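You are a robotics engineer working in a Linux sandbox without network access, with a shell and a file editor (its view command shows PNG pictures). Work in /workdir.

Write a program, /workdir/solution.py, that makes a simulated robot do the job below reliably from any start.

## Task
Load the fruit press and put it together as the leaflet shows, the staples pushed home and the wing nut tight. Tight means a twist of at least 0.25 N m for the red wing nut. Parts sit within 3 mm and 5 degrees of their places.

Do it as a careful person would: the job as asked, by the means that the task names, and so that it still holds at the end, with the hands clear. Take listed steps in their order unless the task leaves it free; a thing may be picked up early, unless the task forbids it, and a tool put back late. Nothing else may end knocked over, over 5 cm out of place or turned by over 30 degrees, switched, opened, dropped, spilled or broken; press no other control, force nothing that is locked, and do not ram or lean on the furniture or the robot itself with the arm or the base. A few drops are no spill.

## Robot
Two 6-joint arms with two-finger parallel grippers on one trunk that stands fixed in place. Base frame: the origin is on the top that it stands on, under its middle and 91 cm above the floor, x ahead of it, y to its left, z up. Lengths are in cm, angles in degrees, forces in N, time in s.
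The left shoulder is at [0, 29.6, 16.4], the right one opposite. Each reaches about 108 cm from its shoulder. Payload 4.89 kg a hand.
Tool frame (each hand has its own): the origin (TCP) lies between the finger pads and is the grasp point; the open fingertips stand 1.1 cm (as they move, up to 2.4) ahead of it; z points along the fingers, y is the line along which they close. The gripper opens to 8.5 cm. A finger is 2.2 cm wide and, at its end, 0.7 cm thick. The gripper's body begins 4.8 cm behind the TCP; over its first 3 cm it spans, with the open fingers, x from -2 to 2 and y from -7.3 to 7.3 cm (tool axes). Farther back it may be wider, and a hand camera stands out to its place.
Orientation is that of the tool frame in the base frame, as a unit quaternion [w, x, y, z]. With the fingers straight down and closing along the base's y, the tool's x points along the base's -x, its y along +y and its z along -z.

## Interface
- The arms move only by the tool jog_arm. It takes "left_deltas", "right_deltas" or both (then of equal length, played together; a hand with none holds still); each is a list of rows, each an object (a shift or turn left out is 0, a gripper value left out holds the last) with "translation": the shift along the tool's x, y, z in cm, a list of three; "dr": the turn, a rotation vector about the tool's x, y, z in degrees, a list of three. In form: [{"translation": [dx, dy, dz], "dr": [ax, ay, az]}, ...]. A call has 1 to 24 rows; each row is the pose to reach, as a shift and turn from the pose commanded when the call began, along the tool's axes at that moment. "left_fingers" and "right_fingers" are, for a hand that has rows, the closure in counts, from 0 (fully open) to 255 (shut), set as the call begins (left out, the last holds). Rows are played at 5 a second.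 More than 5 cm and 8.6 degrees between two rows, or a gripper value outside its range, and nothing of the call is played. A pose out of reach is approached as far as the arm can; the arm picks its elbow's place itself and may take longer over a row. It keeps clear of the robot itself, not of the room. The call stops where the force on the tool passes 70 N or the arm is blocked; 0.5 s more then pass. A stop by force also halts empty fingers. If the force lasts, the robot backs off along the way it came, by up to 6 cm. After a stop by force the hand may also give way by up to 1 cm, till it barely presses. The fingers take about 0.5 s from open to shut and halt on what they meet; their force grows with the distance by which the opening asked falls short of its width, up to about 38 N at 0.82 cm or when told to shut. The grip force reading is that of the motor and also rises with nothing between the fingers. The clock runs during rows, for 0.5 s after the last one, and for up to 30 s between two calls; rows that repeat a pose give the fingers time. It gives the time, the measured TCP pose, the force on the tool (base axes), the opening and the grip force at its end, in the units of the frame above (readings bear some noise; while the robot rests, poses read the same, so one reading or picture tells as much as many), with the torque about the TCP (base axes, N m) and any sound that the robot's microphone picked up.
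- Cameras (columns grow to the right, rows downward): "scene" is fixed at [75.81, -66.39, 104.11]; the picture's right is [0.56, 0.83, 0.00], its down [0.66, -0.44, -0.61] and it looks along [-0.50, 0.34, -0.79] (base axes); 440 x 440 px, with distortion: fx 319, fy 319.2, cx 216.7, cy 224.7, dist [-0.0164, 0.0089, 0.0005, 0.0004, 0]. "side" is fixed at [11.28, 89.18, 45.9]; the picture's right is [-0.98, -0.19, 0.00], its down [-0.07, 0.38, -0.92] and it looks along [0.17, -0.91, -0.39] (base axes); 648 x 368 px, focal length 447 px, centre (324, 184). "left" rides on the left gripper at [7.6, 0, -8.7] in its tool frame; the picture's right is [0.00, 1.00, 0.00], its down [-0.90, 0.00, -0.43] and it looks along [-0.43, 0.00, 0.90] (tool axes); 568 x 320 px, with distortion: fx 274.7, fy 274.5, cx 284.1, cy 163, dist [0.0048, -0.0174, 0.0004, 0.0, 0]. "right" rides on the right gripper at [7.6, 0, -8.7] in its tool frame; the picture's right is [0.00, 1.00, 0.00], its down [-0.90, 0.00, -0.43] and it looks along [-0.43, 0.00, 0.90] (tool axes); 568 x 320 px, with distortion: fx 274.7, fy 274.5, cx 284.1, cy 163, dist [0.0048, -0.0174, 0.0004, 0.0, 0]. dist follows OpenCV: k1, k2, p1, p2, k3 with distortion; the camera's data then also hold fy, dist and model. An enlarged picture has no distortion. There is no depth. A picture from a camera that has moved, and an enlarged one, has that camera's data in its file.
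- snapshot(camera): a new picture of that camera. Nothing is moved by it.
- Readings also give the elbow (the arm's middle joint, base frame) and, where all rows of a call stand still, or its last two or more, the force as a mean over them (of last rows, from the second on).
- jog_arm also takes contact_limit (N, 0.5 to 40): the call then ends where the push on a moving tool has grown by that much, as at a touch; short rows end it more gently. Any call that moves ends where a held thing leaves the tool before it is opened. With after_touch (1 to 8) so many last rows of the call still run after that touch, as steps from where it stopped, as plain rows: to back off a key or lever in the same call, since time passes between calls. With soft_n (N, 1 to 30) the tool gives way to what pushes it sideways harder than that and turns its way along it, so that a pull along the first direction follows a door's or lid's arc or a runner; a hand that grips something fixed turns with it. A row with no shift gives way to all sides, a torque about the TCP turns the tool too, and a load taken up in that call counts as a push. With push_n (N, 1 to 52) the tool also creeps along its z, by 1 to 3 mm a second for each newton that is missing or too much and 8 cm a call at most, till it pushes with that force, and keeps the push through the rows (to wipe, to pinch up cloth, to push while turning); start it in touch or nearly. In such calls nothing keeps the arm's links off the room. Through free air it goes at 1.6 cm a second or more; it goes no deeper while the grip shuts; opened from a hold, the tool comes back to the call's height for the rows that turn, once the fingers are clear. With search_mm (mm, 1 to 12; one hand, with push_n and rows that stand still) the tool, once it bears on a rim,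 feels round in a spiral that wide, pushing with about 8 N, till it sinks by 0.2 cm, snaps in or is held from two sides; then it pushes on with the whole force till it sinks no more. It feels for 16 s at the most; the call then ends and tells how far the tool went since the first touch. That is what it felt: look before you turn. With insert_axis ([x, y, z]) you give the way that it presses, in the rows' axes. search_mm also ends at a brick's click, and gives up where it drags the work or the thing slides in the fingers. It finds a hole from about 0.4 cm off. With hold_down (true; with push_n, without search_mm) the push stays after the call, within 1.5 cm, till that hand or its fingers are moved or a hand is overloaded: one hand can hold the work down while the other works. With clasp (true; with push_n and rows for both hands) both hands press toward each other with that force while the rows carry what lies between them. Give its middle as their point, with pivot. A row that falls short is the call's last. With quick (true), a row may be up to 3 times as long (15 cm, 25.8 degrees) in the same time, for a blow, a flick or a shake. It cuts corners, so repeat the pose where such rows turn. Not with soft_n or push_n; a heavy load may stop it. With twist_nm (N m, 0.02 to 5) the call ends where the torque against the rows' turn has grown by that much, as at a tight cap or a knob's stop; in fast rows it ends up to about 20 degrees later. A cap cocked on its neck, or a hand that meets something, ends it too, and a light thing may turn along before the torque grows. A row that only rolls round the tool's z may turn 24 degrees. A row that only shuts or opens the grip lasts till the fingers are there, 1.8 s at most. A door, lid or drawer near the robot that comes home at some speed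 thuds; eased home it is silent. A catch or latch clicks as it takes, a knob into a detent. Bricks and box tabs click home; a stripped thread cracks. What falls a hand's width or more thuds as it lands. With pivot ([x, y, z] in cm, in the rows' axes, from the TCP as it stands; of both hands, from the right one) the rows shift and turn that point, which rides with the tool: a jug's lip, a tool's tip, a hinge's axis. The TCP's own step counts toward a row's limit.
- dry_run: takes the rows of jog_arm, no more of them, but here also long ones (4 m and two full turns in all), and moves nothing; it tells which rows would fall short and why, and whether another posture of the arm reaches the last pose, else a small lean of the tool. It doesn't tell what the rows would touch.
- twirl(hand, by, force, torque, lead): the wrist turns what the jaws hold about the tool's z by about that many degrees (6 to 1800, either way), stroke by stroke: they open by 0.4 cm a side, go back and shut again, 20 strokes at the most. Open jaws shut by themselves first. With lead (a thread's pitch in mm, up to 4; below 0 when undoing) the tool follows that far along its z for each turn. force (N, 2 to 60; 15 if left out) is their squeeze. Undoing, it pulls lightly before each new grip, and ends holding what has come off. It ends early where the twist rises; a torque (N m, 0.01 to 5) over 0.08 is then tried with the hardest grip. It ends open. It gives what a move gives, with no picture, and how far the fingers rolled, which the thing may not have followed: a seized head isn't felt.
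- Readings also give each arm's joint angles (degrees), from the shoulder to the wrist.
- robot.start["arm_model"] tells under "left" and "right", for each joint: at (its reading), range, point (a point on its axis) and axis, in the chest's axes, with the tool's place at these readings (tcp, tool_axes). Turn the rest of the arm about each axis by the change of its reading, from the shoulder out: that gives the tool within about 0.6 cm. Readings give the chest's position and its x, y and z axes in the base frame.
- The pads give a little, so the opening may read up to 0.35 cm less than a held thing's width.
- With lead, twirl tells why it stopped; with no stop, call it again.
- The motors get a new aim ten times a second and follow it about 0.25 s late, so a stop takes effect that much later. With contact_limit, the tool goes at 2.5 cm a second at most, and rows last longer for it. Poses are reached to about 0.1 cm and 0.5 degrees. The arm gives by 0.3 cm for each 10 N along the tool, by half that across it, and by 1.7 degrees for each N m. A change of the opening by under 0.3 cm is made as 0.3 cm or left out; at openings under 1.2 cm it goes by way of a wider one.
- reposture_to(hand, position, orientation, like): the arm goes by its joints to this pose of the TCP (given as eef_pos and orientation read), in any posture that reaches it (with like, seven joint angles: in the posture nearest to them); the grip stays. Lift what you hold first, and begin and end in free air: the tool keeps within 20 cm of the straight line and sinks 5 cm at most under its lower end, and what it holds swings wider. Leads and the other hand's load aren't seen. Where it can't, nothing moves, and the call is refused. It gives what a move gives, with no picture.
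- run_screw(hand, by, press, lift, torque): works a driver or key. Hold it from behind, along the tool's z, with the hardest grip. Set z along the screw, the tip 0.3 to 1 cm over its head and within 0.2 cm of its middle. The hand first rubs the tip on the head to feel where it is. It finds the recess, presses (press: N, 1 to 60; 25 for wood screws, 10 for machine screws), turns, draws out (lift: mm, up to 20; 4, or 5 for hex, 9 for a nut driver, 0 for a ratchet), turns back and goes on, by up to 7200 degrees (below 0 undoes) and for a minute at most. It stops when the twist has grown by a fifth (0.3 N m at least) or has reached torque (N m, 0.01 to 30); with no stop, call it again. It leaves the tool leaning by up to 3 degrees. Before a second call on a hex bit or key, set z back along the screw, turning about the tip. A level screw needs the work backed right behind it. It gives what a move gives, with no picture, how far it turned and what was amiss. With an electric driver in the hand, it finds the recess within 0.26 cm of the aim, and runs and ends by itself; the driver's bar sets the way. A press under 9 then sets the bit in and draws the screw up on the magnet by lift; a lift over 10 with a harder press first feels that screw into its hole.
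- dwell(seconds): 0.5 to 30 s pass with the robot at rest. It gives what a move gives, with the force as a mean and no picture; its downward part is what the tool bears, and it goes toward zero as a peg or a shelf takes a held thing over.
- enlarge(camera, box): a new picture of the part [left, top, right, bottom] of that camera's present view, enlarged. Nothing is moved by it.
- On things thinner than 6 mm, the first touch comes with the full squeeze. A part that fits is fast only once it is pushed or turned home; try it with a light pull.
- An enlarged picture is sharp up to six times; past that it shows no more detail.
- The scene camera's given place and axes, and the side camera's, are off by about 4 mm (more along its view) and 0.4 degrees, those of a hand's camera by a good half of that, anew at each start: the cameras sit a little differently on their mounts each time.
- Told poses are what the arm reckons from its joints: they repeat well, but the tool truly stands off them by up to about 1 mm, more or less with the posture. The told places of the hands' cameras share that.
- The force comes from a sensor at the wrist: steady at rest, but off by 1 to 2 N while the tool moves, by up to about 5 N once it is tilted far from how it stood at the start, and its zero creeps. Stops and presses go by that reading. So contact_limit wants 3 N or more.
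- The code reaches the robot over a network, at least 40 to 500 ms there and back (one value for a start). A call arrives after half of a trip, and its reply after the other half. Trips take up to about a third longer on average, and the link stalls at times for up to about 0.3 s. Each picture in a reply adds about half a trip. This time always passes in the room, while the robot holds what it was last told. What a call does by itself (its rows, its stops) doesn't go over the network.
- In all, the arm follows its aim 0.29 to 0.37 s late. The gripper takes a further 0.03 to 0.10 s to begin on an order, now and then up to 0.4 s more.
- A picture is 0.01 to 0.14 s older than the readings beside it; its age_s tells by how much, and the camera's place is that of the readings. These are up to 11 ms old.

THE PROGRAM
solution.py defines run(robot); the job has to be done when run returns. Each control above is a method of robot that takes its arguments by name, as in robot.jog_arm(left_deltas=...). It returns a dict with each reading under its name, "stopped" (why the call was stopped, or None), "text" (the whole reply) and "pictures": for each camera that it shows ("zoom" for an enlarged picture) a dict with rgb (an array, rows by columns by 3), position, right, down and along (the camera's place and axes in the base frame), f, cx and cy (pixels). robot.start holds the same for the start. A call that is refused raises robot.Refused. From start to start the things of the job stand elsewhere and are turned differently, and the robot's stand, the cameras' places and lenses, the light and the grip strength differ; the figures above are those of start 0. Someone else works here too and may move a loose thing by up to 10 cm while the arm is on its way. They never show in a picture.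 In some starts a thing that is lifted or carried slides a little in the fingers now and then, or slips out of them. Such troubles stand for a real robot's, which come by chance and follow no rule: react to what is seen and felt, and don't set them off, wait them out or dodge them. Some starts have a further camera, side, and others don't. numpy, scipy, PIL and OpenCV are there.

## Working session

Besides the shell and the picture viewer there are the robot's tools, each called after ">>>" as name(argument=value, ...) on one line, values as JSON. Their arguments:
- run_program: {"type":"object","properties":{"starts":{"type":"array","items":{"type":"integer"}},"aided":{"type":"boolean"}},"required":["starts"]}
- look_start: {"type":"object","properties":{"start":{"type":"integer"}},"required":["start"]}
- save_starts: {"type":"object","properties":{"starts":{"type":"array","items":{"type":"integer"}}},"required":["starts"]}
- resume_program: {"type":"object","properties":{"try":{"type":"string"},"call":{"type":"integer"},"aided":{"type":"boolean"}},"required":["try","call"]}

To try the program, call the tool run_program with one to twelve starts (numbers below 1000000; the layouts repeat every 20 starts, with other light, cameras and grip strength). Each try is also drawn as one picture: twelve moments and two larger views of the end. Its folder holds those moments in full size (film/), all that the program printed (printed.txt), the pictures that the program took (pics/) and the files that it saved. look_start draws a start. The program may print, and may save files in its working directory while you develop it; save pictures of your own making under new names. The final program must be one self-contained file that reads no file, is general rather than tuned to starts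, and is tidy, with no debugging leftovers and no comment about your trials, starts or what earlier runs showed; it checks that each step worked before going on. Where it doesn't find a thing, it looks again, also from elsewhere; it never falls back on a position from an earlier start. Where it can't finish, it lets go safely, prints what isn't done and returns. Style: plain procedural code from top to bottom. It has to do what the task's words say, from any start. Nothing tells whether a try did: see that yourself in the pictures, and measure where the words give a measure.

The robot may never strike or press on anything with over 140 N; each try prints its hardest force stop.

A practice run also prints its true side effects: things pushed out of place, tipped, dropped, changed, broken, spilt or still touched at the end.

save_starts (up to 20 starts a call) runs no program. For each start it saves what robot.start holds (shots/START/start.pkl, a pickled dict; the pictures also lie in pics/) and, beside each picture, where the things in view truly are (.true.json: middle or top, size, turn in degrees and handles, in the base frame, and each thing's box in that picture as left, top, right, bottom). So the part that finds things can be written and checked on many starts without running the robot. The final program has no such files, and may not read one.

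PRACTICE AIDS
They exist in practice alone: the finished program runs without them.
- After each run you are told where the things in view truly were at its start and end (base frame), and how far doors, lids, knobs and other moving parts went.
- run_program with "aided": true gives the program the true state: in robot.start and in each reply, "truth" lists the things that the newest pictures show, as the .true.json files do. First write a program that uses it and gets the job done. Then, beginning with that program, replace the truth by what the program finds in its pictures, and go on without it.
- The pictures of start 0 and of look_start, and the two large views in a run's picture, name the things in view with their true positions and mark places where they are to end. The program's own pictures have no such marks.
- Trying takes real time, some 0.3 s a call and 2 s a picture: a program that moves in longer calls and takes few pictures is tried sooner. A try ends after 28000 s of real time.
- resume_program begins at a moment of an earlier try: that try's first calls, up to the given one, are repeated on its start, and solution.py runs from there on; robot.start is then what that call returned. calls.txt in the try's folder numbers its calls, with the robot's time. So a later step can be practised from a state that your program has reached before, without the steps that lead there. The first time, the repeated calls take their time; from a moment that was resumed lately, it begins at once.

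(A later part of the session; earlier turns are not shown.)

```bash
cd /workdir && cat src/55_looking.py
```

```text
# ---------------------------------------------------------------- looking

# Where the left camera aims for the survey, and the heading from which it looks; mirrored for the right one.
STATIONS = [(22, 26, -90), (46, 26, -90), (40, 14, -30), (16, 14, -30), (46, 20, 90), (22, 20, 90), (34, 40, 110), (34, 32, 150)]

# Changes of pose after which a kind looks much the same, though it isn't.
TWINS = {'half': [flip @ turn(z=21.75 * staves) for flip in (turn(), shift(z=WALL_TOP) @ turn(y=180)) for staves in (0, 1, -1, 2, -2)][1:],
         'block': [turned_about(turn(), (0, 0, 1.2), (0, 90, 0))]}
FIXED = np.full(6, 0.001)
FAIR, GOOD = 0.42, 0.6
FALLEN = set()


def begin(robot):
    noted(robot.start)
    READING.update(lens={}, tried=[], barred=[])
    for hand in SIDE:
        shot = robot.start['pictures'][hand]
        READING['lens'][hand] = {'f': shot['f'], 'centre': np.array([shot['cx'], shot['cy']]), 'size': np.array(shot['rgb'].shape[1::-1])}
        SHOULDER[hand] = np.array(robot.start['arm_model'][hand]['point'][0]) + READING['chest position']


def shape_of(name):
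    return SHAPES[THINGS[name]['kind']]


def middle_of(name):
    return moved(THINGS[name]['pose'], shape_of(name)['middle'])


def points_of(name):
    return moved(THINGS[name]['pose'], shape_of(name)['edges'][:, :3])


def solids_but(name):
    """The solids that may hide a thing."""
    return solids_of([(shape, pose) for shape, pose in obstacles(name) if shape is not COLLAR and shape is not BEYOND])


def aimed(point, distance, yaw, lean):
    """The tool pose whose camera sees the point from a distance, looking towards yaw and leaning from the vertical."""
    tool = turn(z=yaw) @ turn(y=33 - lean) @ DOWN
    sight = (turn(z=yaw) @ turn(y=-lean))[:3, :3] @ (0, 0, -distance)
    return shift(*point - sight - (tool @ CAMERA)[:3, 3]) @ tool


def robot_solids(hand, joints):
    """The solids of the robot that may come before this hand's camera."""
    other, cube = OTHER[hand], solid(arc(1.05, count=8), -0.9, 0.9)
    balls = np.vstack([*arm_balls(hand, joints)[:2], *arm_balls(other, joints_now(other))])
    arms = [np.c_[cube[:, :3], cube[:, 3] * ball[3] - cube[:, :3] @ ball[:3]] for ball in balls]
    return arms + solids_of([(gripper_shape(gap_now(other)), tool_pose(other))])


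def blockers_now(hand):
    return robot_solids(hand, joints_now(hand)) + solids_of([(gripper_shape(gap_now(hand)), tool_pose(hand))])[:-1]


def wide_picture(robot, hand):
    """The whole view of a hand's camera, with a mask of where the robot is out of the way."""
    view = view_of(robot.snapshot(camera=hand)['pictures'][hand], hand, blockers_now(hand))
    camera, size = camera_of(view), view['rgb'].shape[1::-1]
    pixels = np.dstack(np.meshgrid(*[np.arange(4, count, 8) for count in size]))
    rays = np.dstack([(pixels - view['centre']) / view['f'], np.ones(pixels.shape[:2])]).reshape(-1, 3) @ camera[:3, :3].T
    ends = camera[:3, 3] + rays * (camera[2, 3] / np.maximum(-rays[:, 2:], 0.2))
    free = ~hidden(ends, camera[:3, 3], view['blockers'] + POLE['solids']).reshape(pixels.shape[:2])
    view['free'] = cv2.erode(cv2.resize(free.astype(np.float32), size), np.ones((7, 7)))
    return view


def picture(robot, hand, points, margin=1.5):
    """A view from the hand's camera, enlarged to the points with a margin (cm) around them."""
    lens = READING['lens'][hand]
    local = moved(inv(tool_pose(hand) @ CAMERA @ MOUNT[hand]), points)
    depth = np.maximum(local[:, 2:], 3)
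    pixels, spare = local[:, :2] / depth * lens['f'] + lens['centre'], margin * lens['f'] / np.median(depth)
    low, high = np.clip(pixels.min(0) - spare, 0, lens['size']), np.clip(pixels.max(0) + spare, 0, lens['size'])
    size = lens['size'] * np.clip(((high - low) / lens['size']).max(), 1 / 6, 1)
    corner = np.clip((low + high - size) / 2, 0, lens['size'] - size)
    if size[0] > 0.92 * lens['size'][0]:
        return wide_picture(robot, hand)
    box = np.r_[corner, corner + size].round().astype(int).tolist()
    return view_of(robot.enlarge(camera=hand, box=box)['pictures']['zoom'], hand, blockers_now(hand))


def viewpoints(hand, middle, distance, eyes, lean):
    """The tool poses from which a hand's camera sees a point, with their joints and merits, the best first."""
    options = []
    for yaw in range(-180, 180, 20):
        for steeper, farther in ((0, 0), (12, 0), (24, 0), (0, 8), (16, 8)):
            tool = aimed(middle, distance + farther, yaw, lean - steeper)
            joints, eye = joints_for(hand, tool), (tool @ CAMERA)[:3, 3]
            if allowed(joints, 5):
                apart = 1.3 * min([0.9] + [norm(np.cross(unit(eye - middle), unit(other - middle))) for other in eyes])
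                options.append((apart - steeper / 120 - farther / 60 - np.abs(joints - joints_now(hand)).max() / 900, tool, joints))
    return sorted(options, key=lambda option: -option[0])


def take_viewpoint(robot, hand, points, distance, eyes=(), lean=35, hiding=(), keep_from=()):
    """Takes the hand's camera to where it sees the points, from another side than the given eyes; tells whether it could.

    hiding are solids that shouldn't come between; keep_from are joint angles that the other arm is yet to take.
    """
    things, some = kept_clear(), points[::len(points) // 20 + 1]
    options = viewpoints(hand, (points.min(0) + points.max(0)) / 2, distance, eyes, lean)
    for _ in range(3):
        best = None
        for merit, tool, joints in options:
            if best and merit < best[0]:
                break
            if room_at(hand, joints, OPEN, things) > 2 and all(body_room(hand, joints, OPEN, other) > 2 for other in keep_from):
                merit -= 1.5 * hidden(some, (tool @ CAMERA)[:3, 3], list(hiding) + robot_solids(hand, joints)).mean()
                if (not best or merit > best[0]) and route(hand, tool, OPEN):
                    best = merit, tool
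        if not best or arrives(robot, hand, best[1], OPEN):
            return bool(best)
        options = [option for option in options if norm((option[1] - best[1])[:3, 3]) > 12]
    return False


def views_around(robot, hand, name, count, distance):
    views = []
    while len(views) < count and take_viewpoint(robot, hand, points_of(name), distance, [camera_of(view)[:3, 3] for view in views],
                                                hiding=solids_but(name)):
        views.append(picture(robot, hand, points_of(name)))
    return views


def set_pan(pose):
    """Notes where the pan stands, and with it all that is on it."""
    for thing in THINGS.values():
        if 'seat' in thing:
            thing['pose'] = pose @ inv(THINGS['pan']['pose']) @ thing['pose']
    THINGS['pan']['pose'] = pose


def best_fit(name, views, starts, slack=LOOSE, spans=SPANS, axes=np.eye(3), shape=None, doubt=1.02):
    """The fit from the first starting pose, unless one from another is better by the factor of doubt."""
    blockers = solids_but(name)
    fits = [fitted(shape or shape_of(name), pose, views, blockers, slack, spans, axes) for pose in starts]
    return max(fits, key=lambda fit: fit[1] * (doubt if fit is fits[0] else 1))


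def searched_fit(name, views, start):
    """The best fit from around the starting pose; where that is poor, from many others farther off."""
    dice, middle, twins = np.random.default_rng(0), shape_of(name)['middle'], TWINS.get(THINGS[name]['kind'], [])
    pose, score = best_fit(name, views, [start] + [turned_about(start, moved(start, middle), (*xy, 0)) for xy in arc(9, count=4)])
    for spread in (0.3, 0.6, 1.0, 1.5):
        others = [shift(*dice.normal(size=3) * 1.2 * spread) @ turned_about(pose, moved(pose, middle), dice.normal(size=3) * 12 * spread)
                  for pose in ([pose] * 6 if spread < 0.5 else [start, pose] * 10)]
        pose, score = best_fit(name, views, [pose] + others)
        if twins and 'felt' not in THINGS[name]:
            pose, score = best_fit(name, views, [pose] + [pose @ twin for twin in twins])
        if score > GOOD:
            break
    return pose, score


def colour_match(volume, kind, pose):
    i, j, layer = cells_of(volume, upper_edges(SHAPES[kind], pose, 40)[1]).T
    return volume['cues'][layer, colour_cue(kind), i, j].mean() / 255


def stands_free(kind, pose):
    """Whether a thing could lie so: on the table or on another thing, and in none."""
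    others = [(shape_of(name), thing['pose']) for name, thing in THINGS.items() if (kind, thing['kind']) != ('staple', 'holder')]
    others, points = others + [(POLE, np.eye(4))], moved(pose, SHAPES[kind]['edges'][:, :3])
    lowest, gap = points[:, 2].min(), distance_between(SHAPES[kind], pose, others)
    parts = solids_of([(shape, place) for shape, place in others if shape is not SHAPES['board']])
    buried = np.any([depth_outside(planes, points) < -0.15 for planes in parts], 0).mean()
    apart = all(norm((moved(pose, SHAPES[kind]['middle']) - middle_of(name)) * (1, 1, 2)) > 0.5 * SHAPES[kind]['reach'] + 1
                for name, thing in THINGS.items() if thing['kind'] == kind)
    return apart and buried < 0.1 and lowest > -0.6 and gap > -0.5 and (lowest < 2.7 or gap < 0.6)


def blank_out(volume, name):
    """Takes the cues that a thing accounts for out of the volume."""
    cells, kind, mask = cells_of(volume, points_of(name)), THINGS[name]['kind'], np.zeros(volume['cues'].shape[2:], np.uint8)
    if kind in ('board', 'half'):
        mask[cells[:, 0], cells[:, 1]] = 1
        mask = cv2.dilate(mask, np.ones((3, 3)))
    else:
        cv2.fillConvexPoly(mask, cv2.convexHull(np.int32(cells[:, 1::-1])), 1)
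    volume['cues'][:cells[:, 2].max() + 2, :BINS + 1, mask > 0] //= 2 if kind == 'board' else 8


def press_volume(views):
    """The cue volume over the pan, without the edges of what is known there, and the heights at which a thing may lie there."""
    volume = cue_volume(views, THINGS['pan']['pose'][:3, 3] + (-13, -13, FLOOR), (26, 26, 19))
    parts = [points_of(name) for name, thing in THINGS.items() if 'seat' in thing]
    i, j, layer = cells_of(volume, np.vstack([points_of('pan'), *parts])).T
    volume['cues'][layer, :BINS + 1, i, j] //= 4
    return volume, list(np.arange(FLOOR, max([PAN_RIM] + [points[:, 2].max() for points in parts]) + 0.6, 1.2))


def matches_in(volume, views, kind, groups):
    """For each group of starting poses, the best fit of a kind to the views, with its score."""
    shape, blockers, fits = SHAPES[kind], solids_but(None), []
    for group in groups:
        near = [view for view in views if in_picture(view, projected(view, moved(group[0], shape['middle']))[0], -4 * shape['reach'])]
        for spans in ((0.8, 0.5, 0.35), (0.5, 0.35, 0.3)):
            pose, score = max((fitted(shape, pose, near, blockers, LOOSE if kind in TASK else LEVEL, spans) for pose in group), key=lambda fit: fit[1])
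            group = [pose] + [pose @ twin for twin in TWINS.get(kind, []) if score > 0.14]
        overturned = kind in ('moon', 'plate', 'nut') and tilt_of(pose) > 90
        fits.append((score * (0.3 + 0.7 * colour_match(volume, kind, pose)) * (0.85 if overturned else 1), pose))
    return fits


def locate(volume, views, kind, former, effort):
    """Adds to the known things those of this kind that the views show; former are the poses at which they were last seen.

    With effort, it also looks for those that lie in unusual ways; where one has fallen, also on the press.
    """
    names = [name for name in ([kind] if KINDS[kind][0] == 1 else [kind + ' 1', kind + ' 2']) if name not in THINGS]
    rests = KINDS[kind][4][:4 if effort else 2 if kind == 'half' else 1] if names else []
    count = (10 if kind in ('half', 'block', 'staple') else 5) + 3 * effort
    groups = [group for rest in rests for group in likely_poses(volume, kind, count, rest)]
    fits = matches_in(volume, views, kind, groups + [[pose] for pose in former])
    if rests and kind in FALLEN:
        above, floors = press_volume(views)
        fits += matches_in(above, views, kind, [group for rest in rests for group in likely_poses(above, kind, count, rest, floors)])
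    for score, pose in sorted(fits, key=lambda fit: -fit[0]):
        if names and score > 0.12 and stands_free(kind, pose):
            THINGS[names[0]] = {'kind': kind, 'pose': pose, 'score': score}
            if over_press(names[0]) and middle_of(names[0])[2] > FLOOR:
                THINGS[names[0]]['seat'] = None
            blank_out(volume, names.pop(0))


def leaflet_in(views):
    """The pose of the leaflet, which stands somewhere behind the press."""
    behind, blockers, views = shift(*THINGS['pan']['pose'][:3, 3]), solids_but(None), [{**view, 'slopes': {}} for view in views]
    fits = [fitted(SHAPES['leaflet'], behind @ shift(x, y) @ turn(z=-90), views, blockers, LEVEL, (2.2, 2.2, 2.2, 0.8, 0.7, 0.5, 0.5, 0.4))
            for x in range(20, 42, 3) for y in range(-12, 13, 2)]
    return max(fits, key=lambda fit: fit[1])[0]


def pan_in(views):
    """The pan's pose from wide views: first its rim, then the way that its spout points."""
    shape = SHAPES['pan']
    rough = [fitted(shape, group[0], views, slack=LEVEL) for group in likely_poses(cue_volume(views), 'pan', 3, turn())]
    pose = max(rough, key=lambda fit: fit[1])[0]
    edges = shape['edges']
    spout = {**shape, 'edges': edges[edges[:, 1] < -11]}
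    pose = max((pose @ turn(z=yaw) for yaw in range(0, 360, 2)), key=lambda pose: fitted(spout, pose, views, (), FIXED, (0.35,))[1])
    pose, score = fitted(shape, pose, views, solids_but('pan'), LEVEL)
    if score < 0.1:
        raise Trouble('the pan is not to be seen')
    return pose


def sweep(robot, offset):
    """Wide views of the whole table from both hands, which keep well above whatever may be on it; after a fall, also of the press."""
    views, eyes = [], []
    for hand in sorted(SIDE, key=lambda hand: -tool_pose(hand)[2, 3]) if THINGS else []:
        park(robot, hand)
    THINGS['unseen'] = {'kind': 'unseen', 'pose': np.eye(4)}
    try:
        for hand in SIDE:
            park(robot, OTHER[hand])
            for x, y, yaw in STATIONS:
                poses = route(hand, aimed(np.array([x, -SIDE[hand] * y, 0]), 44, -SIDE[hand] * (yaw - offset), 30), OPEN)
                if poses:
                    play(robot, hand, poses + poses[-1:] * 2, OPEN)
                    views.append(wide_picture(robot, hand))
            for _ in range(4 if FALLEN else 0):
                if take_viewpoint(robot, hand, points_of('pan') + (0, 0, 3), 36, eyes, 30):
                    views.append(wide_picture(robot, hand))
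                    eyes.append(camera_of(views[-1])[:3, 3])
    finally:
        del THINGS['unseen']
    return views


def calibrate(robot, views):
    """Fits the mounts of both cameras, and the pan's pose, to views of the pan from all round."""
    close = []
    for hand in ('right', 'left'):
        park(robot, OTHER[hand])
        close += views_around(robot, hand, 'pan', 5, 32)
    for _ in range(2):
        set_pan(fitted(SHAPES['pan'], THINGS['pan']['pose'], views + close, solids_but('pan'), LEVEL, calibrate=True)[0])


def take_stock(views, effort=0):
    """Finds in wide views all that isn't on the press; with more effort also what lies in unusual ways."""
    former = [THINGS.pop(name) for name, thing in list(THINGS.items()) if name != 'pan' and not {'seat', 'lasting'} & set(thing)]
    THINGS['leaflet'] = {'kind': 'leaflet', 'pose': leaflet_in(views)}
    volume = cue_volume(views)
    blank_out(volume, 'pan')
    blank_out(volume, 'leaflet')
    for kind in list(KINDS)[1:]:
        locate(volume, views, kind, [thing['pose'] for thing in former if thing['kind'] == kind], effort)
    for name, thing in list(THINGS.items()):
        if thing['kind'] == 'staple' and 'seat' not in thing and tilt_of(thing['pose']) < 20:
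            THINGS['holder of ' + name] = {'kind': 'holder', 'pose': thing['pose']}


def survey(robot, round_number):
    """Looks over the whole table, each round from a little elsewhere; twice if something is missing."""
    for number in (round_number, round_number + 1):
        views = sweep(robot, (0, 15, -12)[number % 3])
        pose = pan_in(views)
        if 'calibrated' not in READING or norm((pose - THINGS['pan']['pose'])[:2, 3]) > 0.5:
            THINGS.setdefault('pan', {'kind': 'pan', 'pose': pose})
            set_pan(fitted(SHAPES['pan'], pose, views, slack=LEVEL, calibrate='calibrated' not in READING)[0])
            take_stock(views)
            calibrate(robot, views)
            READING['calibrated'] = True
        take_stock(views, min(number, 5))
        kinds = [thing['kind'] for thing in THINGS.values()]
        if all(kinds.count(kind) == KINDS[kind][0] for kind in TASK):
            return


def examine(robot, name):
    """Measures a thing's pose from close by; gives the views."""
    thing, views = THINGS[name], []
    for hand in sorted(SIDE, key=lambda hand: abs(norm(middle_of(name)[:2] - SHOULDER[hand][:2]) - 36)):
        if len(views) < 2:
            park(robot, OTHER[hand])
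            views += views_around(robot, hand, name, 2 - len(views), 28)
    pose, score = searched_fit(name, views, thing['pose'])
    if score < FAIR or moved(pose, shape_of(name)['edges'][:, :3])[:, 2].min() < -0.7:
        if thing.pop('seat', 0) is None:
            FALLEN.add(thing['kind'])
        raise Trouble('the %s is not where it was seen' % name)
    thing['pose'], thing['score'] = pose, score
    if THINGS.pop('holder of ' + name, None):
        THINGS['holder at %.0f, %.0f' % tuple(pose[:2, 3])] = {'kind': 'holder', 'pose': pose, 'lasting': True}
    return views
```

```bash
cd /workdir && cat src/60_planning.py
```

```text
# ---------------------------------------------------------------- planning grasps

PARKINGS = (60, 110, 160, 20)
HOVER = SPINDLE_TOP + 2.5
PASSING = 11.0

# In the leaflet's order: each kind's seats in the press frame, and the height above its seat from which it is set down.
TASK = {
    'bag': ([turn(z=yaw) @ shift(z=FLOOR) for yaw in (0, 180)], 1.0),
    'half': ([turn(z=yaw) @ shift(z=FLOOR) for yaw in (0, 180)], 1.2),
    'staple': ([shift(x, 0, FLOOR + LUG_TOP - PIN_LENGTH) for x in (LUG_X, -LUG_X)], 2.9),
    'moon': ([turn(z=yaw) @ shift(z=9.2) for yaw in (0, 180)], 4.6),
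    'block': ([shift(x, 0, 12.0) for x in (2.33, -2.33)], 1.2),
    'plate': ([shift(z=14.4)], 5.3),
    'washer': ([shift(z=16.8)], 2.9),
    'nut': ([shift(z=17.2)], 2.5),
}


def pinches(point, closing, pointing, width, tilts, cost=0.0, bite=0.0):
    """Grasps whose fingertips reach as far as the point, tilted about a line along which they close, that bite behind it."""
    grasps, closing, pointing = [], np.array(closing, float), np.array(pointing, float)
    for tilt in sorted({sign * tilt for tilt in tilts for sign in (1, -1)}):
        along = moved(turn(*tilt * closing), pointing)
        tip = point - 1.1 * abs(np.sin(np.radians(tilt))) * pointing + bite * (along - (along @ pointing) * pointing)
        for across in (closing, -closing):
            grasps.append({'pose': frame(np.c_[np.cross(across, along), across, along], tip - fingertip(width) * along),
                           'width': width, 'cost': cost + abs(tilt) / 150})
    return grasps


def grasps_of(kind):
    """The grasps by which a kind is brought to its seat, and those by which it is picked up where it lies otherwise."""
    x_axis, y_axis, z_axis = np.eye(3)
    grasps = []
    if kind == 'bag':
        for x in (0, 1.9, -1.9, 2.2, -2.2):
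            far = np.sqrt(5.72 ** 2 - max(abs(x) - 1.1, 0) ** 2)
            grasps += pinches((x, (far + 1.02) / 2, 1.6), y_axis, -z_axis, far - 1.02, (0, 15, 20, 25, 30, 45), abs(x) / 10)
        for x in (0, 2.0, -2.0):
            grasps += pinches((x, 3.6, 2.6), z_axis, y_axis, 5.2, (0, 35), 0.2) + pinches((x, 2.6, 2.6), z_axis, -y_axis, 5.2, (0, 35), 0.2)
    if kind == 'half':
        for angle in np.linspace(13.9, 166.1, 8):
            outward, cost = moved(turn(z=angle), x_axis), abs(angle - 90) / 120
            grasps += pinches(6.5 * outward + (0, 0, 5.9), outward, -z_axis, 0.8, (0, 20, 25, 30, 35, 45, 55, 65), cost, 1.3)
            grasps += pinches(6.5 * outward + (0, 0, 2.6), outward, z_axis, 0.8, (0, 30, 55), cost + 0.3, 1.3)
    if kind == 'staple':
        grasps += pinches((0, 0, 3.55), x_axis, -z_axis, 1.0, (0, 15, 25, 35, 45), 0, 0.5)
        grasps += pinches((0, 0, 2.9), y_axis, -z_axis, 3.6, (0, 20, 45), 0.9)
        grasps += pinches((0, 0, 3.9), x_axis, z_axis, 1.0, (0, 25), 1.2)
        for side in (1, -1):
            for depth, cost in ((0.38, 1.0), (0.05, 2.0)):
                grasps += pinches((depth * side, 0, 3.0), y_axis, side * x_axis, 3.6, (0, 30, 45), cost)
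            for height, width, cost in ((3.6, 1.0, 1.2), (2.4, 1.0, 1.6), (0.8, 0.6, 2.0)):
                grasps += pinches((0, -0.4 * side, height), x_axis, side * y_axis, width, (0, 15, 30, 45), cost)
    if kind == 'moon':
        for x in np.arange(-2, 2.1, 0.5):
            grasps += pinches((x, 3.17, 1.42), y_axis, -z_axis, 1.35, (0, 20, 25, 30, 35, 40), abs(x) / 20)
        grasps += pinches((0, 3.45, 0.25), y_axis, -z_axis, 5.1, (0, 30), 0.3) + pinches((0, 3.45, 0.8), y_axis, z_axis, 5.1, (0, 20), 0.3)
        grasps += pinches((0, 3.17, 1.42), x_axis, -z_axis, 8.04, (0, 20, 35, 45), 0.3)
        for x in (0, 2.3, -2.3):
            grasps += pinches((x, 4.15, 0.6), z_axis, -y_axis, 1.17, (0, 20), 0.3) + pinches((1.5 * x, 2.2, 0.6), z_axis, y_axis, 1.17, (0, 20), 0.3)
        for side in (1, -1):
            grasps += pinches((3.6 * side, 2.8, 0.6), z_axis, -side * x_axis, 1.17, (0, 40, 55), 0.4)
    if kind == 'block':
        for roll, width, height in ((0, 2.2, 2.4), (90, 2.4, 2.2), (180, 2.2, 2.4), (270, 2.4, 2.2)):
            closing, pointing = moved(turn(y=roll), [x_axis, -z_axis])
            for y in (0, 2.3, -2.3, 2.8, -2.8):
                grasps += pinches((0, y, 1.2) + (height / 2 - 0.35) * pointing, closing, pointing, width, (0, 10, 20, 45), abs(y) / 20)
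                grasps += pinches((0, y, 1.2) - 0.25 * pointing, closing, pointing, width, (0, 20, 35), 0.7 + abs(y) / 10)
    for yaw in range(0, 360, 20) if kind in ('plate', 'washer') else []:
        outward, closing = moved(turn(z=yaw), [x_axis, y_axis])
        if kind == 'plate':
            grasps += pinches(2.6 * outward + (0, 0, 0.4), z_axis, -outward, 0.8, (0,), 0.3)
            grasps += pinches(2.8 * outward + (0, 0, 1.3), closing, z_axis, 7.95, (0,), 0.3)
        if kind == 'plate' and yaw < 180:
            grasps += pinches((0, 0, 1.0), closing, -z_axis, 3.4, (0, 20, 35))
        if kind == 'washer' and yaw < 180:
            grasps += pinches((0, 0, -0.3), closing, -z_axis, 3.6, (0, 20, 35)) + pinches((0, 0, 0.1), closing, -z_axis, 3.6, (0,), 0.8)
    for side in (1, -1) if kind == 'nut' else []:
        flats = moved(turn(z=22.5 * side), y_axis)
        grasps += pinches((0, 0, 0.8), flats, -z_axis, 3.33, (0, 25, 40))
        grasps += pinches((3.8 * side, 0, 2.7), y_axis, z_axis, 1.4, (0, 30), 0.3)
        for pointing in (y_axis, -y_axis):
            grasps += pinches((3.8 * side, 0, 2.1) + 0.6 * pointing, z_axis, pointing, 1.78, (0, 30, 50), 0.3)
    return grasps


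def likes_of(kind):
    """The changes of pose that leave a kind looking and fitting the same."""
    middle = SHAPES[kind]['middle']
    yaws = {'staple': 180, 'block': 180, 'plate': 30, 'washer': 30, 'nut': 30}.get(kind, 360)
    flips = (0, 180) if kind in ('bag', 'block', 'washer') else (0,)
    return [turn(z=yaw) @ turned_about(np.eye(4), middle, (0, flip, 0)) for yaw in range(0, 360, yaws) for flip in flips]


def way_in(tool):
    """The poses from which the tool comes in to a grasp: high up, and a little way back along the fingers."""
    back = tool @ shift(z=-6)
    return shift(z=max(0, 13.5 - back[2, 3])) @ back, back


def lifted(pose, kind, height):
    """The pose of a thing when it is raised until its lowest point is at least at that height."""
    return shift(z=max(2.0, height - moved(pose, SHAPES[kind]['edges'][:, :3])[:, 2].min())) @ pose


def way_up(kind, pose, slant):
    """The poses through which a thing is lifted: out from under an arm's collar, a little straight up, then up and so far aside from that arm."""
    offsets = np.vstack([(moved(pose, SHAPES[kind]['edges'][:, :3]) - point) * (1, 1, 0) for point in SHOULDER.values()])
    away = offsets[norm(offsets, axis=1).argmin()]
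    out = max(COLLAR_RADIUS + 0.8 - norm(away), 0)
    free = shift(*out * unit(away) + (0, 0, 0.2 + 0.4 * out)) @ pose
    return [free, shift(z=2) @ free] + line(shift(z=2) @ free, shift(*slant * unit(away)) @ lifted(free, kind, 11), 3.5)


def entry(kind, tool):
    """The poses, from its seat, by which a part comes in when the tool holds it so: tight fits go in tipped, one side first."""
    if kind == 'half':
        tipped = turned_about(np.eye(4), (0, WALL_OUTER, 0), (-5.5, 0, 0))
        return [shift(0, -0.15, 1.2) @ tipped, shift(0, -0.15, 0.1) @ tipped, shift(0, 0.25, 0.1) @ tipped, shift(0, 0.25, 0.15)]
    if kind == 'moon':
        side = -np.sign(tool[0, 2])
        return [shift(x * side, -0.04, z) @ turn(y=12 * side) for x, z in ((-0.35, 5.1), (-0.35, 3.8), (-0.05, 3.2), (0.03, 1.6))] + [shift(z=1.2)]
    return []


def release_gap(grasp):
    return grasp['width'] + 0.6


def openings(name, pose, grasps, things):
    """The grasps that have room among these things, each with its opening and merit."""
    kind, found = THINGS[name]['kind'], []
    for grasp in grasps:
        tool = pose @ grasp['pose']
        for spare in (1.8, 1.0) if hand_room(tool, grasp['width'], things) > 0.05 else []:
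            room = min(hand_room(tool, grasp['width'] + spare, things + [(SHAPES[kind], pose)]) + 0.05,
                       hand_room(tool @ shift(z=-2), grasp['width'] + spare, things) - 0.05)
            if room > 0.15:
                merit = min(room, 0.5) + spare / 4 - grasp['cost'] - 0.3 * READING['tried'].count((kind, grasp['number']))
                found.append({**grasp, 'opening': min(grasp['width'] + spare, OPEN), 'merit': merit})
                break
    return sorted(found, key=lambda grasp: -grasp['merit'])


def takeable(name, pose):
    from_above = [grasp for grasp in GRASPS[THINGS[name]['kind']] if (pose @ grasp['pose'])[2, 2] < -0.35]
    return openings(name, pose, from_above, obstacles(name))


def placings(name, grasps, goals):
    """The pairs of grasp and goal that leave the gripper room to let go, with their merits, the best first."""
    things, options = obstacles(name), []
    for goal in goals:
        steepest = -0.99 if THINGS[name]['kind'] == 'nut' and goal[2, 3] > FLOOR else -0.35
        for grasp in grasps:
            tool = goal @ grasp['pose']
            room = hand_room(tool, release_gap(grasp), things) if tool[2, 2] < steepest else -1
            if room > 0.05:
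                options.append((grasp['merit'] + 1.5 * min(room, 0.5) + 0.5 * min(room, 1.1), grasp, goal))
    return sorted(options, key=lambda option: -option[0])


def reach_room(hand, tools, gap, things, parkings=PARKINGS, load=None):
    """The parking of the other arm that leaves this one room at all these tool poses, and that room."""
    ways, best = [joints_for(hand, tool) for tool in tools], (None, -9.0)
    for parking in parkings if all(map(allowed, ways)) else []:
        room = min(arm_room(hand, joints, gap, things, parked_joints(parking), load) for joints in ways)
        if room > best[1] + 0.3:
            best = parking, room
        if room > 1.5:
            break
    return best


def plan_taking(name, pose, hand, grasp):
    """How this hand takes a thing by a grasp and lifts it, and how much room the arm has for that."""
    kind, tool, things = THINGS[name]['kind'], pose @ grasp['pose'], obstacles(name)
    load, best = (SHAPES[kind], inv(grasp['pose'])), (0, -9.0)
    parking, room = reach_room(hand, [tool, *way_in(tool)], grasp['opening'], things)
    for slant in (0, 4, 8) if room > 0.4 and (hand, grasp['number']) not in READING['barred'] else ():
        tools = [step @ grasp['pose'] for step in way_up(kind, pose, slant)[2:]]
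        if not slant or min(hand_room(tool, grasp['width'], things, load) for tool in tools) > 0.6:
            lift = reach_room(hand, tools, grasp['width'], things, (parking,), load)[1]
            best = (slant, lift) if lift > best[1] + 0.2 else best
        if best[1] > 1.8 or pose[2, 3] > FLOOR:
            break
    return {'hand': hand, 'grasp': grasp, 'parking': parking, 'slant': best[0], 'room': min(room, best[1])}


def room_to_place(name, goal, hand, grasp, parkings=PARKINGS):
    kind, tool = THINGS[name]['kind'], goal @ grasp['pose']
    tools = [tool, way_in(tool)[0], lifted(goal, kind, HOVER if goal[2, 3] >= FLOOR - 0.1 else 11) @ grasp['pose']]
    tools += [goal @ step @ grasp['pose'] for step in entry(kind, grasp['pose'])[-2:-1]]
    return reach_room(hand, tools, release_gap(grasp), obstacles(name), parkings)


def plan_move(name, pose, grasps, goals):
    """The best way to bring a thing from its pose to one of the goals by one of the grasps, or None."""
    takings, best = {}, None
    for merit, grasp, goal in placings(name, grasps, goals):
        if best and merit < best['merit'] + 0.02:
            break
        for hand in SIDE:
            if (hand, grasp['number']) not in takings:
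                takings[hand, grasp['number']] = plan_taking(name, pose, hand, grasp)
            move = takings[hand, grasp['number']]
            room = move['room'] > 0.4 and min(move['room'], room_to_place(name, goal, hand, grasp, (move['parking'],))[1])
            crossings = int(SIDE[hand] * (pose @ grasp['pose'])[1, 3] > 10) + int(SIDE[hand] * (goal @ grasp['pose'])[1, 2] < -0.2)
            total = merit - 0.4 * max(2 - room, 0) - 0.1 * crossings
            if room > 0.4 and (not best or total > best['merit']):
                best = {**move, 'goal': goal, 'merit': total}
    return best


def meeting_pose(name, hand, giving, taking, waiting):
    """A pose in mid-air at which this hand can hold a thing by one grasp while the other hand comes to take it by another, or None."""
    dice, things, taker, best = np.random.default_rng(0), kept_clear(name), OTHER[hand], (None, 1.0)
    for axes in Rotation.random(1500, dice).as_matrix():
        pose = frame(axes, dice.uniform((28, -30, 22), (52, 30, 42))) @ shift(*-shape_of(name)['middle'])
        tools = [pose @ grasp['pose'] @ shift(z=-back) for back in (0, PASSING) for grasp in (giving, taking)]
        if max(tools[0][2, 2], tools[1][2, 2]) > 0.25 or not allowed(joints_for(hand, tools[0]), 12):
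            continue
        ways = [joints_for(which, tool) for which, tool in zip((hand, taker) * 2, tools)]
        if all(allowed(joints, 12) for joints in ways):
            room = min(arm_room(taker, ways[3], taking['opening'], things, ways[0], other_gap=giving['width']),
                       arm_room(hand, ways[2], release_gap(giving), things, ways[1], other_gap=taking['width']),
                       arm_room(hand, ways[0], giving['width'], things, parked_joints(waiting)),
                       hand_room(tools[0], OPEN, things, (shape_of(name), inv(giving['pose']))), hand_room(tools[3], OPEN, things))
            meet = min(body_room(taker, ways[1], taking['opening'], ways[0], giving['width']),
                       body_room(hand, ways[0], release_gap(giving), ways[1], taking['width']))
            merit = room + 0.1 * min(norm(pose[:2, 3] - THINGS['pan']['pose'][:2, 3]), 20) - pose[2, 3] / 50
            if meet > 0.3 and room > 1.5 and merit > best[1]:
                best = pose, merit
    return best[0]


def plan_passing(name, hand, giving, goals, waiting):
    """How the other hand, parked at waiting, can take a thing from this one in mid-air so that it reaches one of the goals; or None."""
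    afloat, misses = shift(z=100), set()
    giver = [(gripper_shape(giving['width']), afloat @ giving['pose'])]
    grasps = [grasp for grasp in GRASPS[THINGS[name]['kind']] if any((goal @ grasp['pose'])[2, 2] < -0.35 for goal in goals)]
    for _, grasp, goal in placings(name, openings(name, afloat, grasps, giver), goals):
        pairs = [(giving['pose'] @ shift(z=-max(back, 0)), grasp['pose'] @ shift(z=min(back, 0))) for back in (0, 2, -2, 5, -5)]
        if grasp['number'] in misses or any(distance_between(gripper_shape(release_gap(giving)), first, [(gripper_shape(grasp['opening']), second)]) < 0.5
                                            for first, second in pairs):
            continue
        parking, room = room_to_place(name, goal, OTHER[hand], grasp)
        meeting = meeting_pose(name, hand, giving, grasp, waiting) if room > 0.4 else None
        if meeting is not None:
            return {'hand': OTHER[hand], 'grasp': grasp, 'goal': goal, 'parking': parking, 'meeting': meeting}
        misses |= {grasp['number']} if room > 0.4 else set()
        if len(misses) > 5:
            break
    return None


def plan_handover(name, grasps, goals):
    """A move that only picks a thing up, by a grasp from which the other hand can take it on to one of the goals; or None."""
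    for grasp in grasps:
        for hand in SIDE:
            move = plan_taking(name, THINGS[name]['pose'], hand, grasp)
            if move['room'] > 0.4 and plan_passing(name, hand, grasp, goals, move['parking']):
                return {**move, 'goal': None}
    return None


def free_spots(name):
    """Places on the table and the boards where there is room for a thing, the roomiest first."""
    boards = [thing['pose'] for thing in THINGS.values() if thing['kind'] == 'board']
    others = np.vstack([points_of(other) for other, thing in THINGS.items() if other != name and thing['kind'] != 'board'])
    radius, spots = {'half': 7.5, 'bag': 6.0, 'moon': 6.0}.get(THINGS[name]['kind'], 4.5), []
    for x in np.arange(18, 54, 2.0):
        for y in np.arange(-44, 45, 2.0):
            inset = max([-depth_outside(SHAPES['board']['solids'][0][:-2], moved(inv(board), (x, y, 0))) for board in boards] + [-99])
            room = min(norm(others[:, :2] - (x, y), axis=1).min(), norm(THINGS['pan']['pose'][:2, 3] - (x, y)) - PAN_RADIUS,
                       *[norm(SHOULDER[hand][:2] - (x, y)) - 18 for hand in SIDE])
            if abs(inset) > radius and room > radius + 1:
                spots.append((min(room, radius + 6) - 0.02 * norm(middle_of(name)[:2] - (x, y)), (x, y, BOARD_TOP * (inset > 0))))
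    chosen = []
    for _, spot in sorted(spots, reverse=True):
        if all(norm(np.subtract(spot, other)) > 7 for other in chosen):
            chosen.append(spot)
    return chosen[:5]


def standing(name, rests=()):
    """For each free spot and each way in which a thing may be left lying there, its poses."""
    shape, kind = shape_of(name), THINGS[name]['kind']
    usual = [turn(y=90), turn(y=-90)] if kind == 'staple' else [turn(), turn(y=180)] if kind in ('bag', 'block') else [turn()]
    for spot in free_spots(name):
        for rest in rests or usual:
            pose = rest @ shift(*-shape['middle'])
            pose = shift(z=-moved(pose, shape['edges'][:, :3])[:, 2].min()) @ pose
            poses = [shift(*spot) @ turn(z=yaw) @ pose for yaw in range(0, 360, 30)]
            yield [pose for pose in poses if distance_between(shape, shift(z=0.6) @ pose, obstacles(name)) > 0.5]


def plan_detour(name, grasps, goals):
    """A move that leaves a thing where it can be taken anew in a way that reaches one of the goals, or None."""
    for poses in standing(name) if THINGS[name]['kind'] not in ('staple', 'washer') else []:
        for _ in range(3):
            move = plan_move(name, THINGS[name]['pose'], grasps, poses)
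            if move is None:
                break
            if plan_move(name, move['goal'], takeable(name, move['goal']), goals):
                return {**move, 'detour': True}
            poses = [pose for pose in poses if pose is not move['goal']]
    return None


def plan_clearing(name, grasps):
    """A move that only takes a thing to a free spot, to lie there in a usual way or else as it does now; or None."""
    for poses in [*standing(name), *standing(name, [frame(THINGS[name]['pose'][:3, :3])])]:
        move = plan_move(name, THINGS[name]['pose'], grasps, poses)
        if move:
            return {**move, 'detour': True}
    return None


def plan(name, grasps, goals, by_detour):
    """The most direct move towards one of the goals; failing that, or with no goals, one to open ground."""
    move = goals and (plan_move(name, THINGS[name]['pose'], grasps, goals) or by_detour and plan_detour(name, grasps, goals)
                      or plan_handover(name, grasps, goals))
    return move or by_detour and plan_clearing(name, grasps)


GRASPS = {kind: [{**grasp, 'number': number} for number, grasp in enumerate(grasps_of(kind))] for kind in TASK}
```

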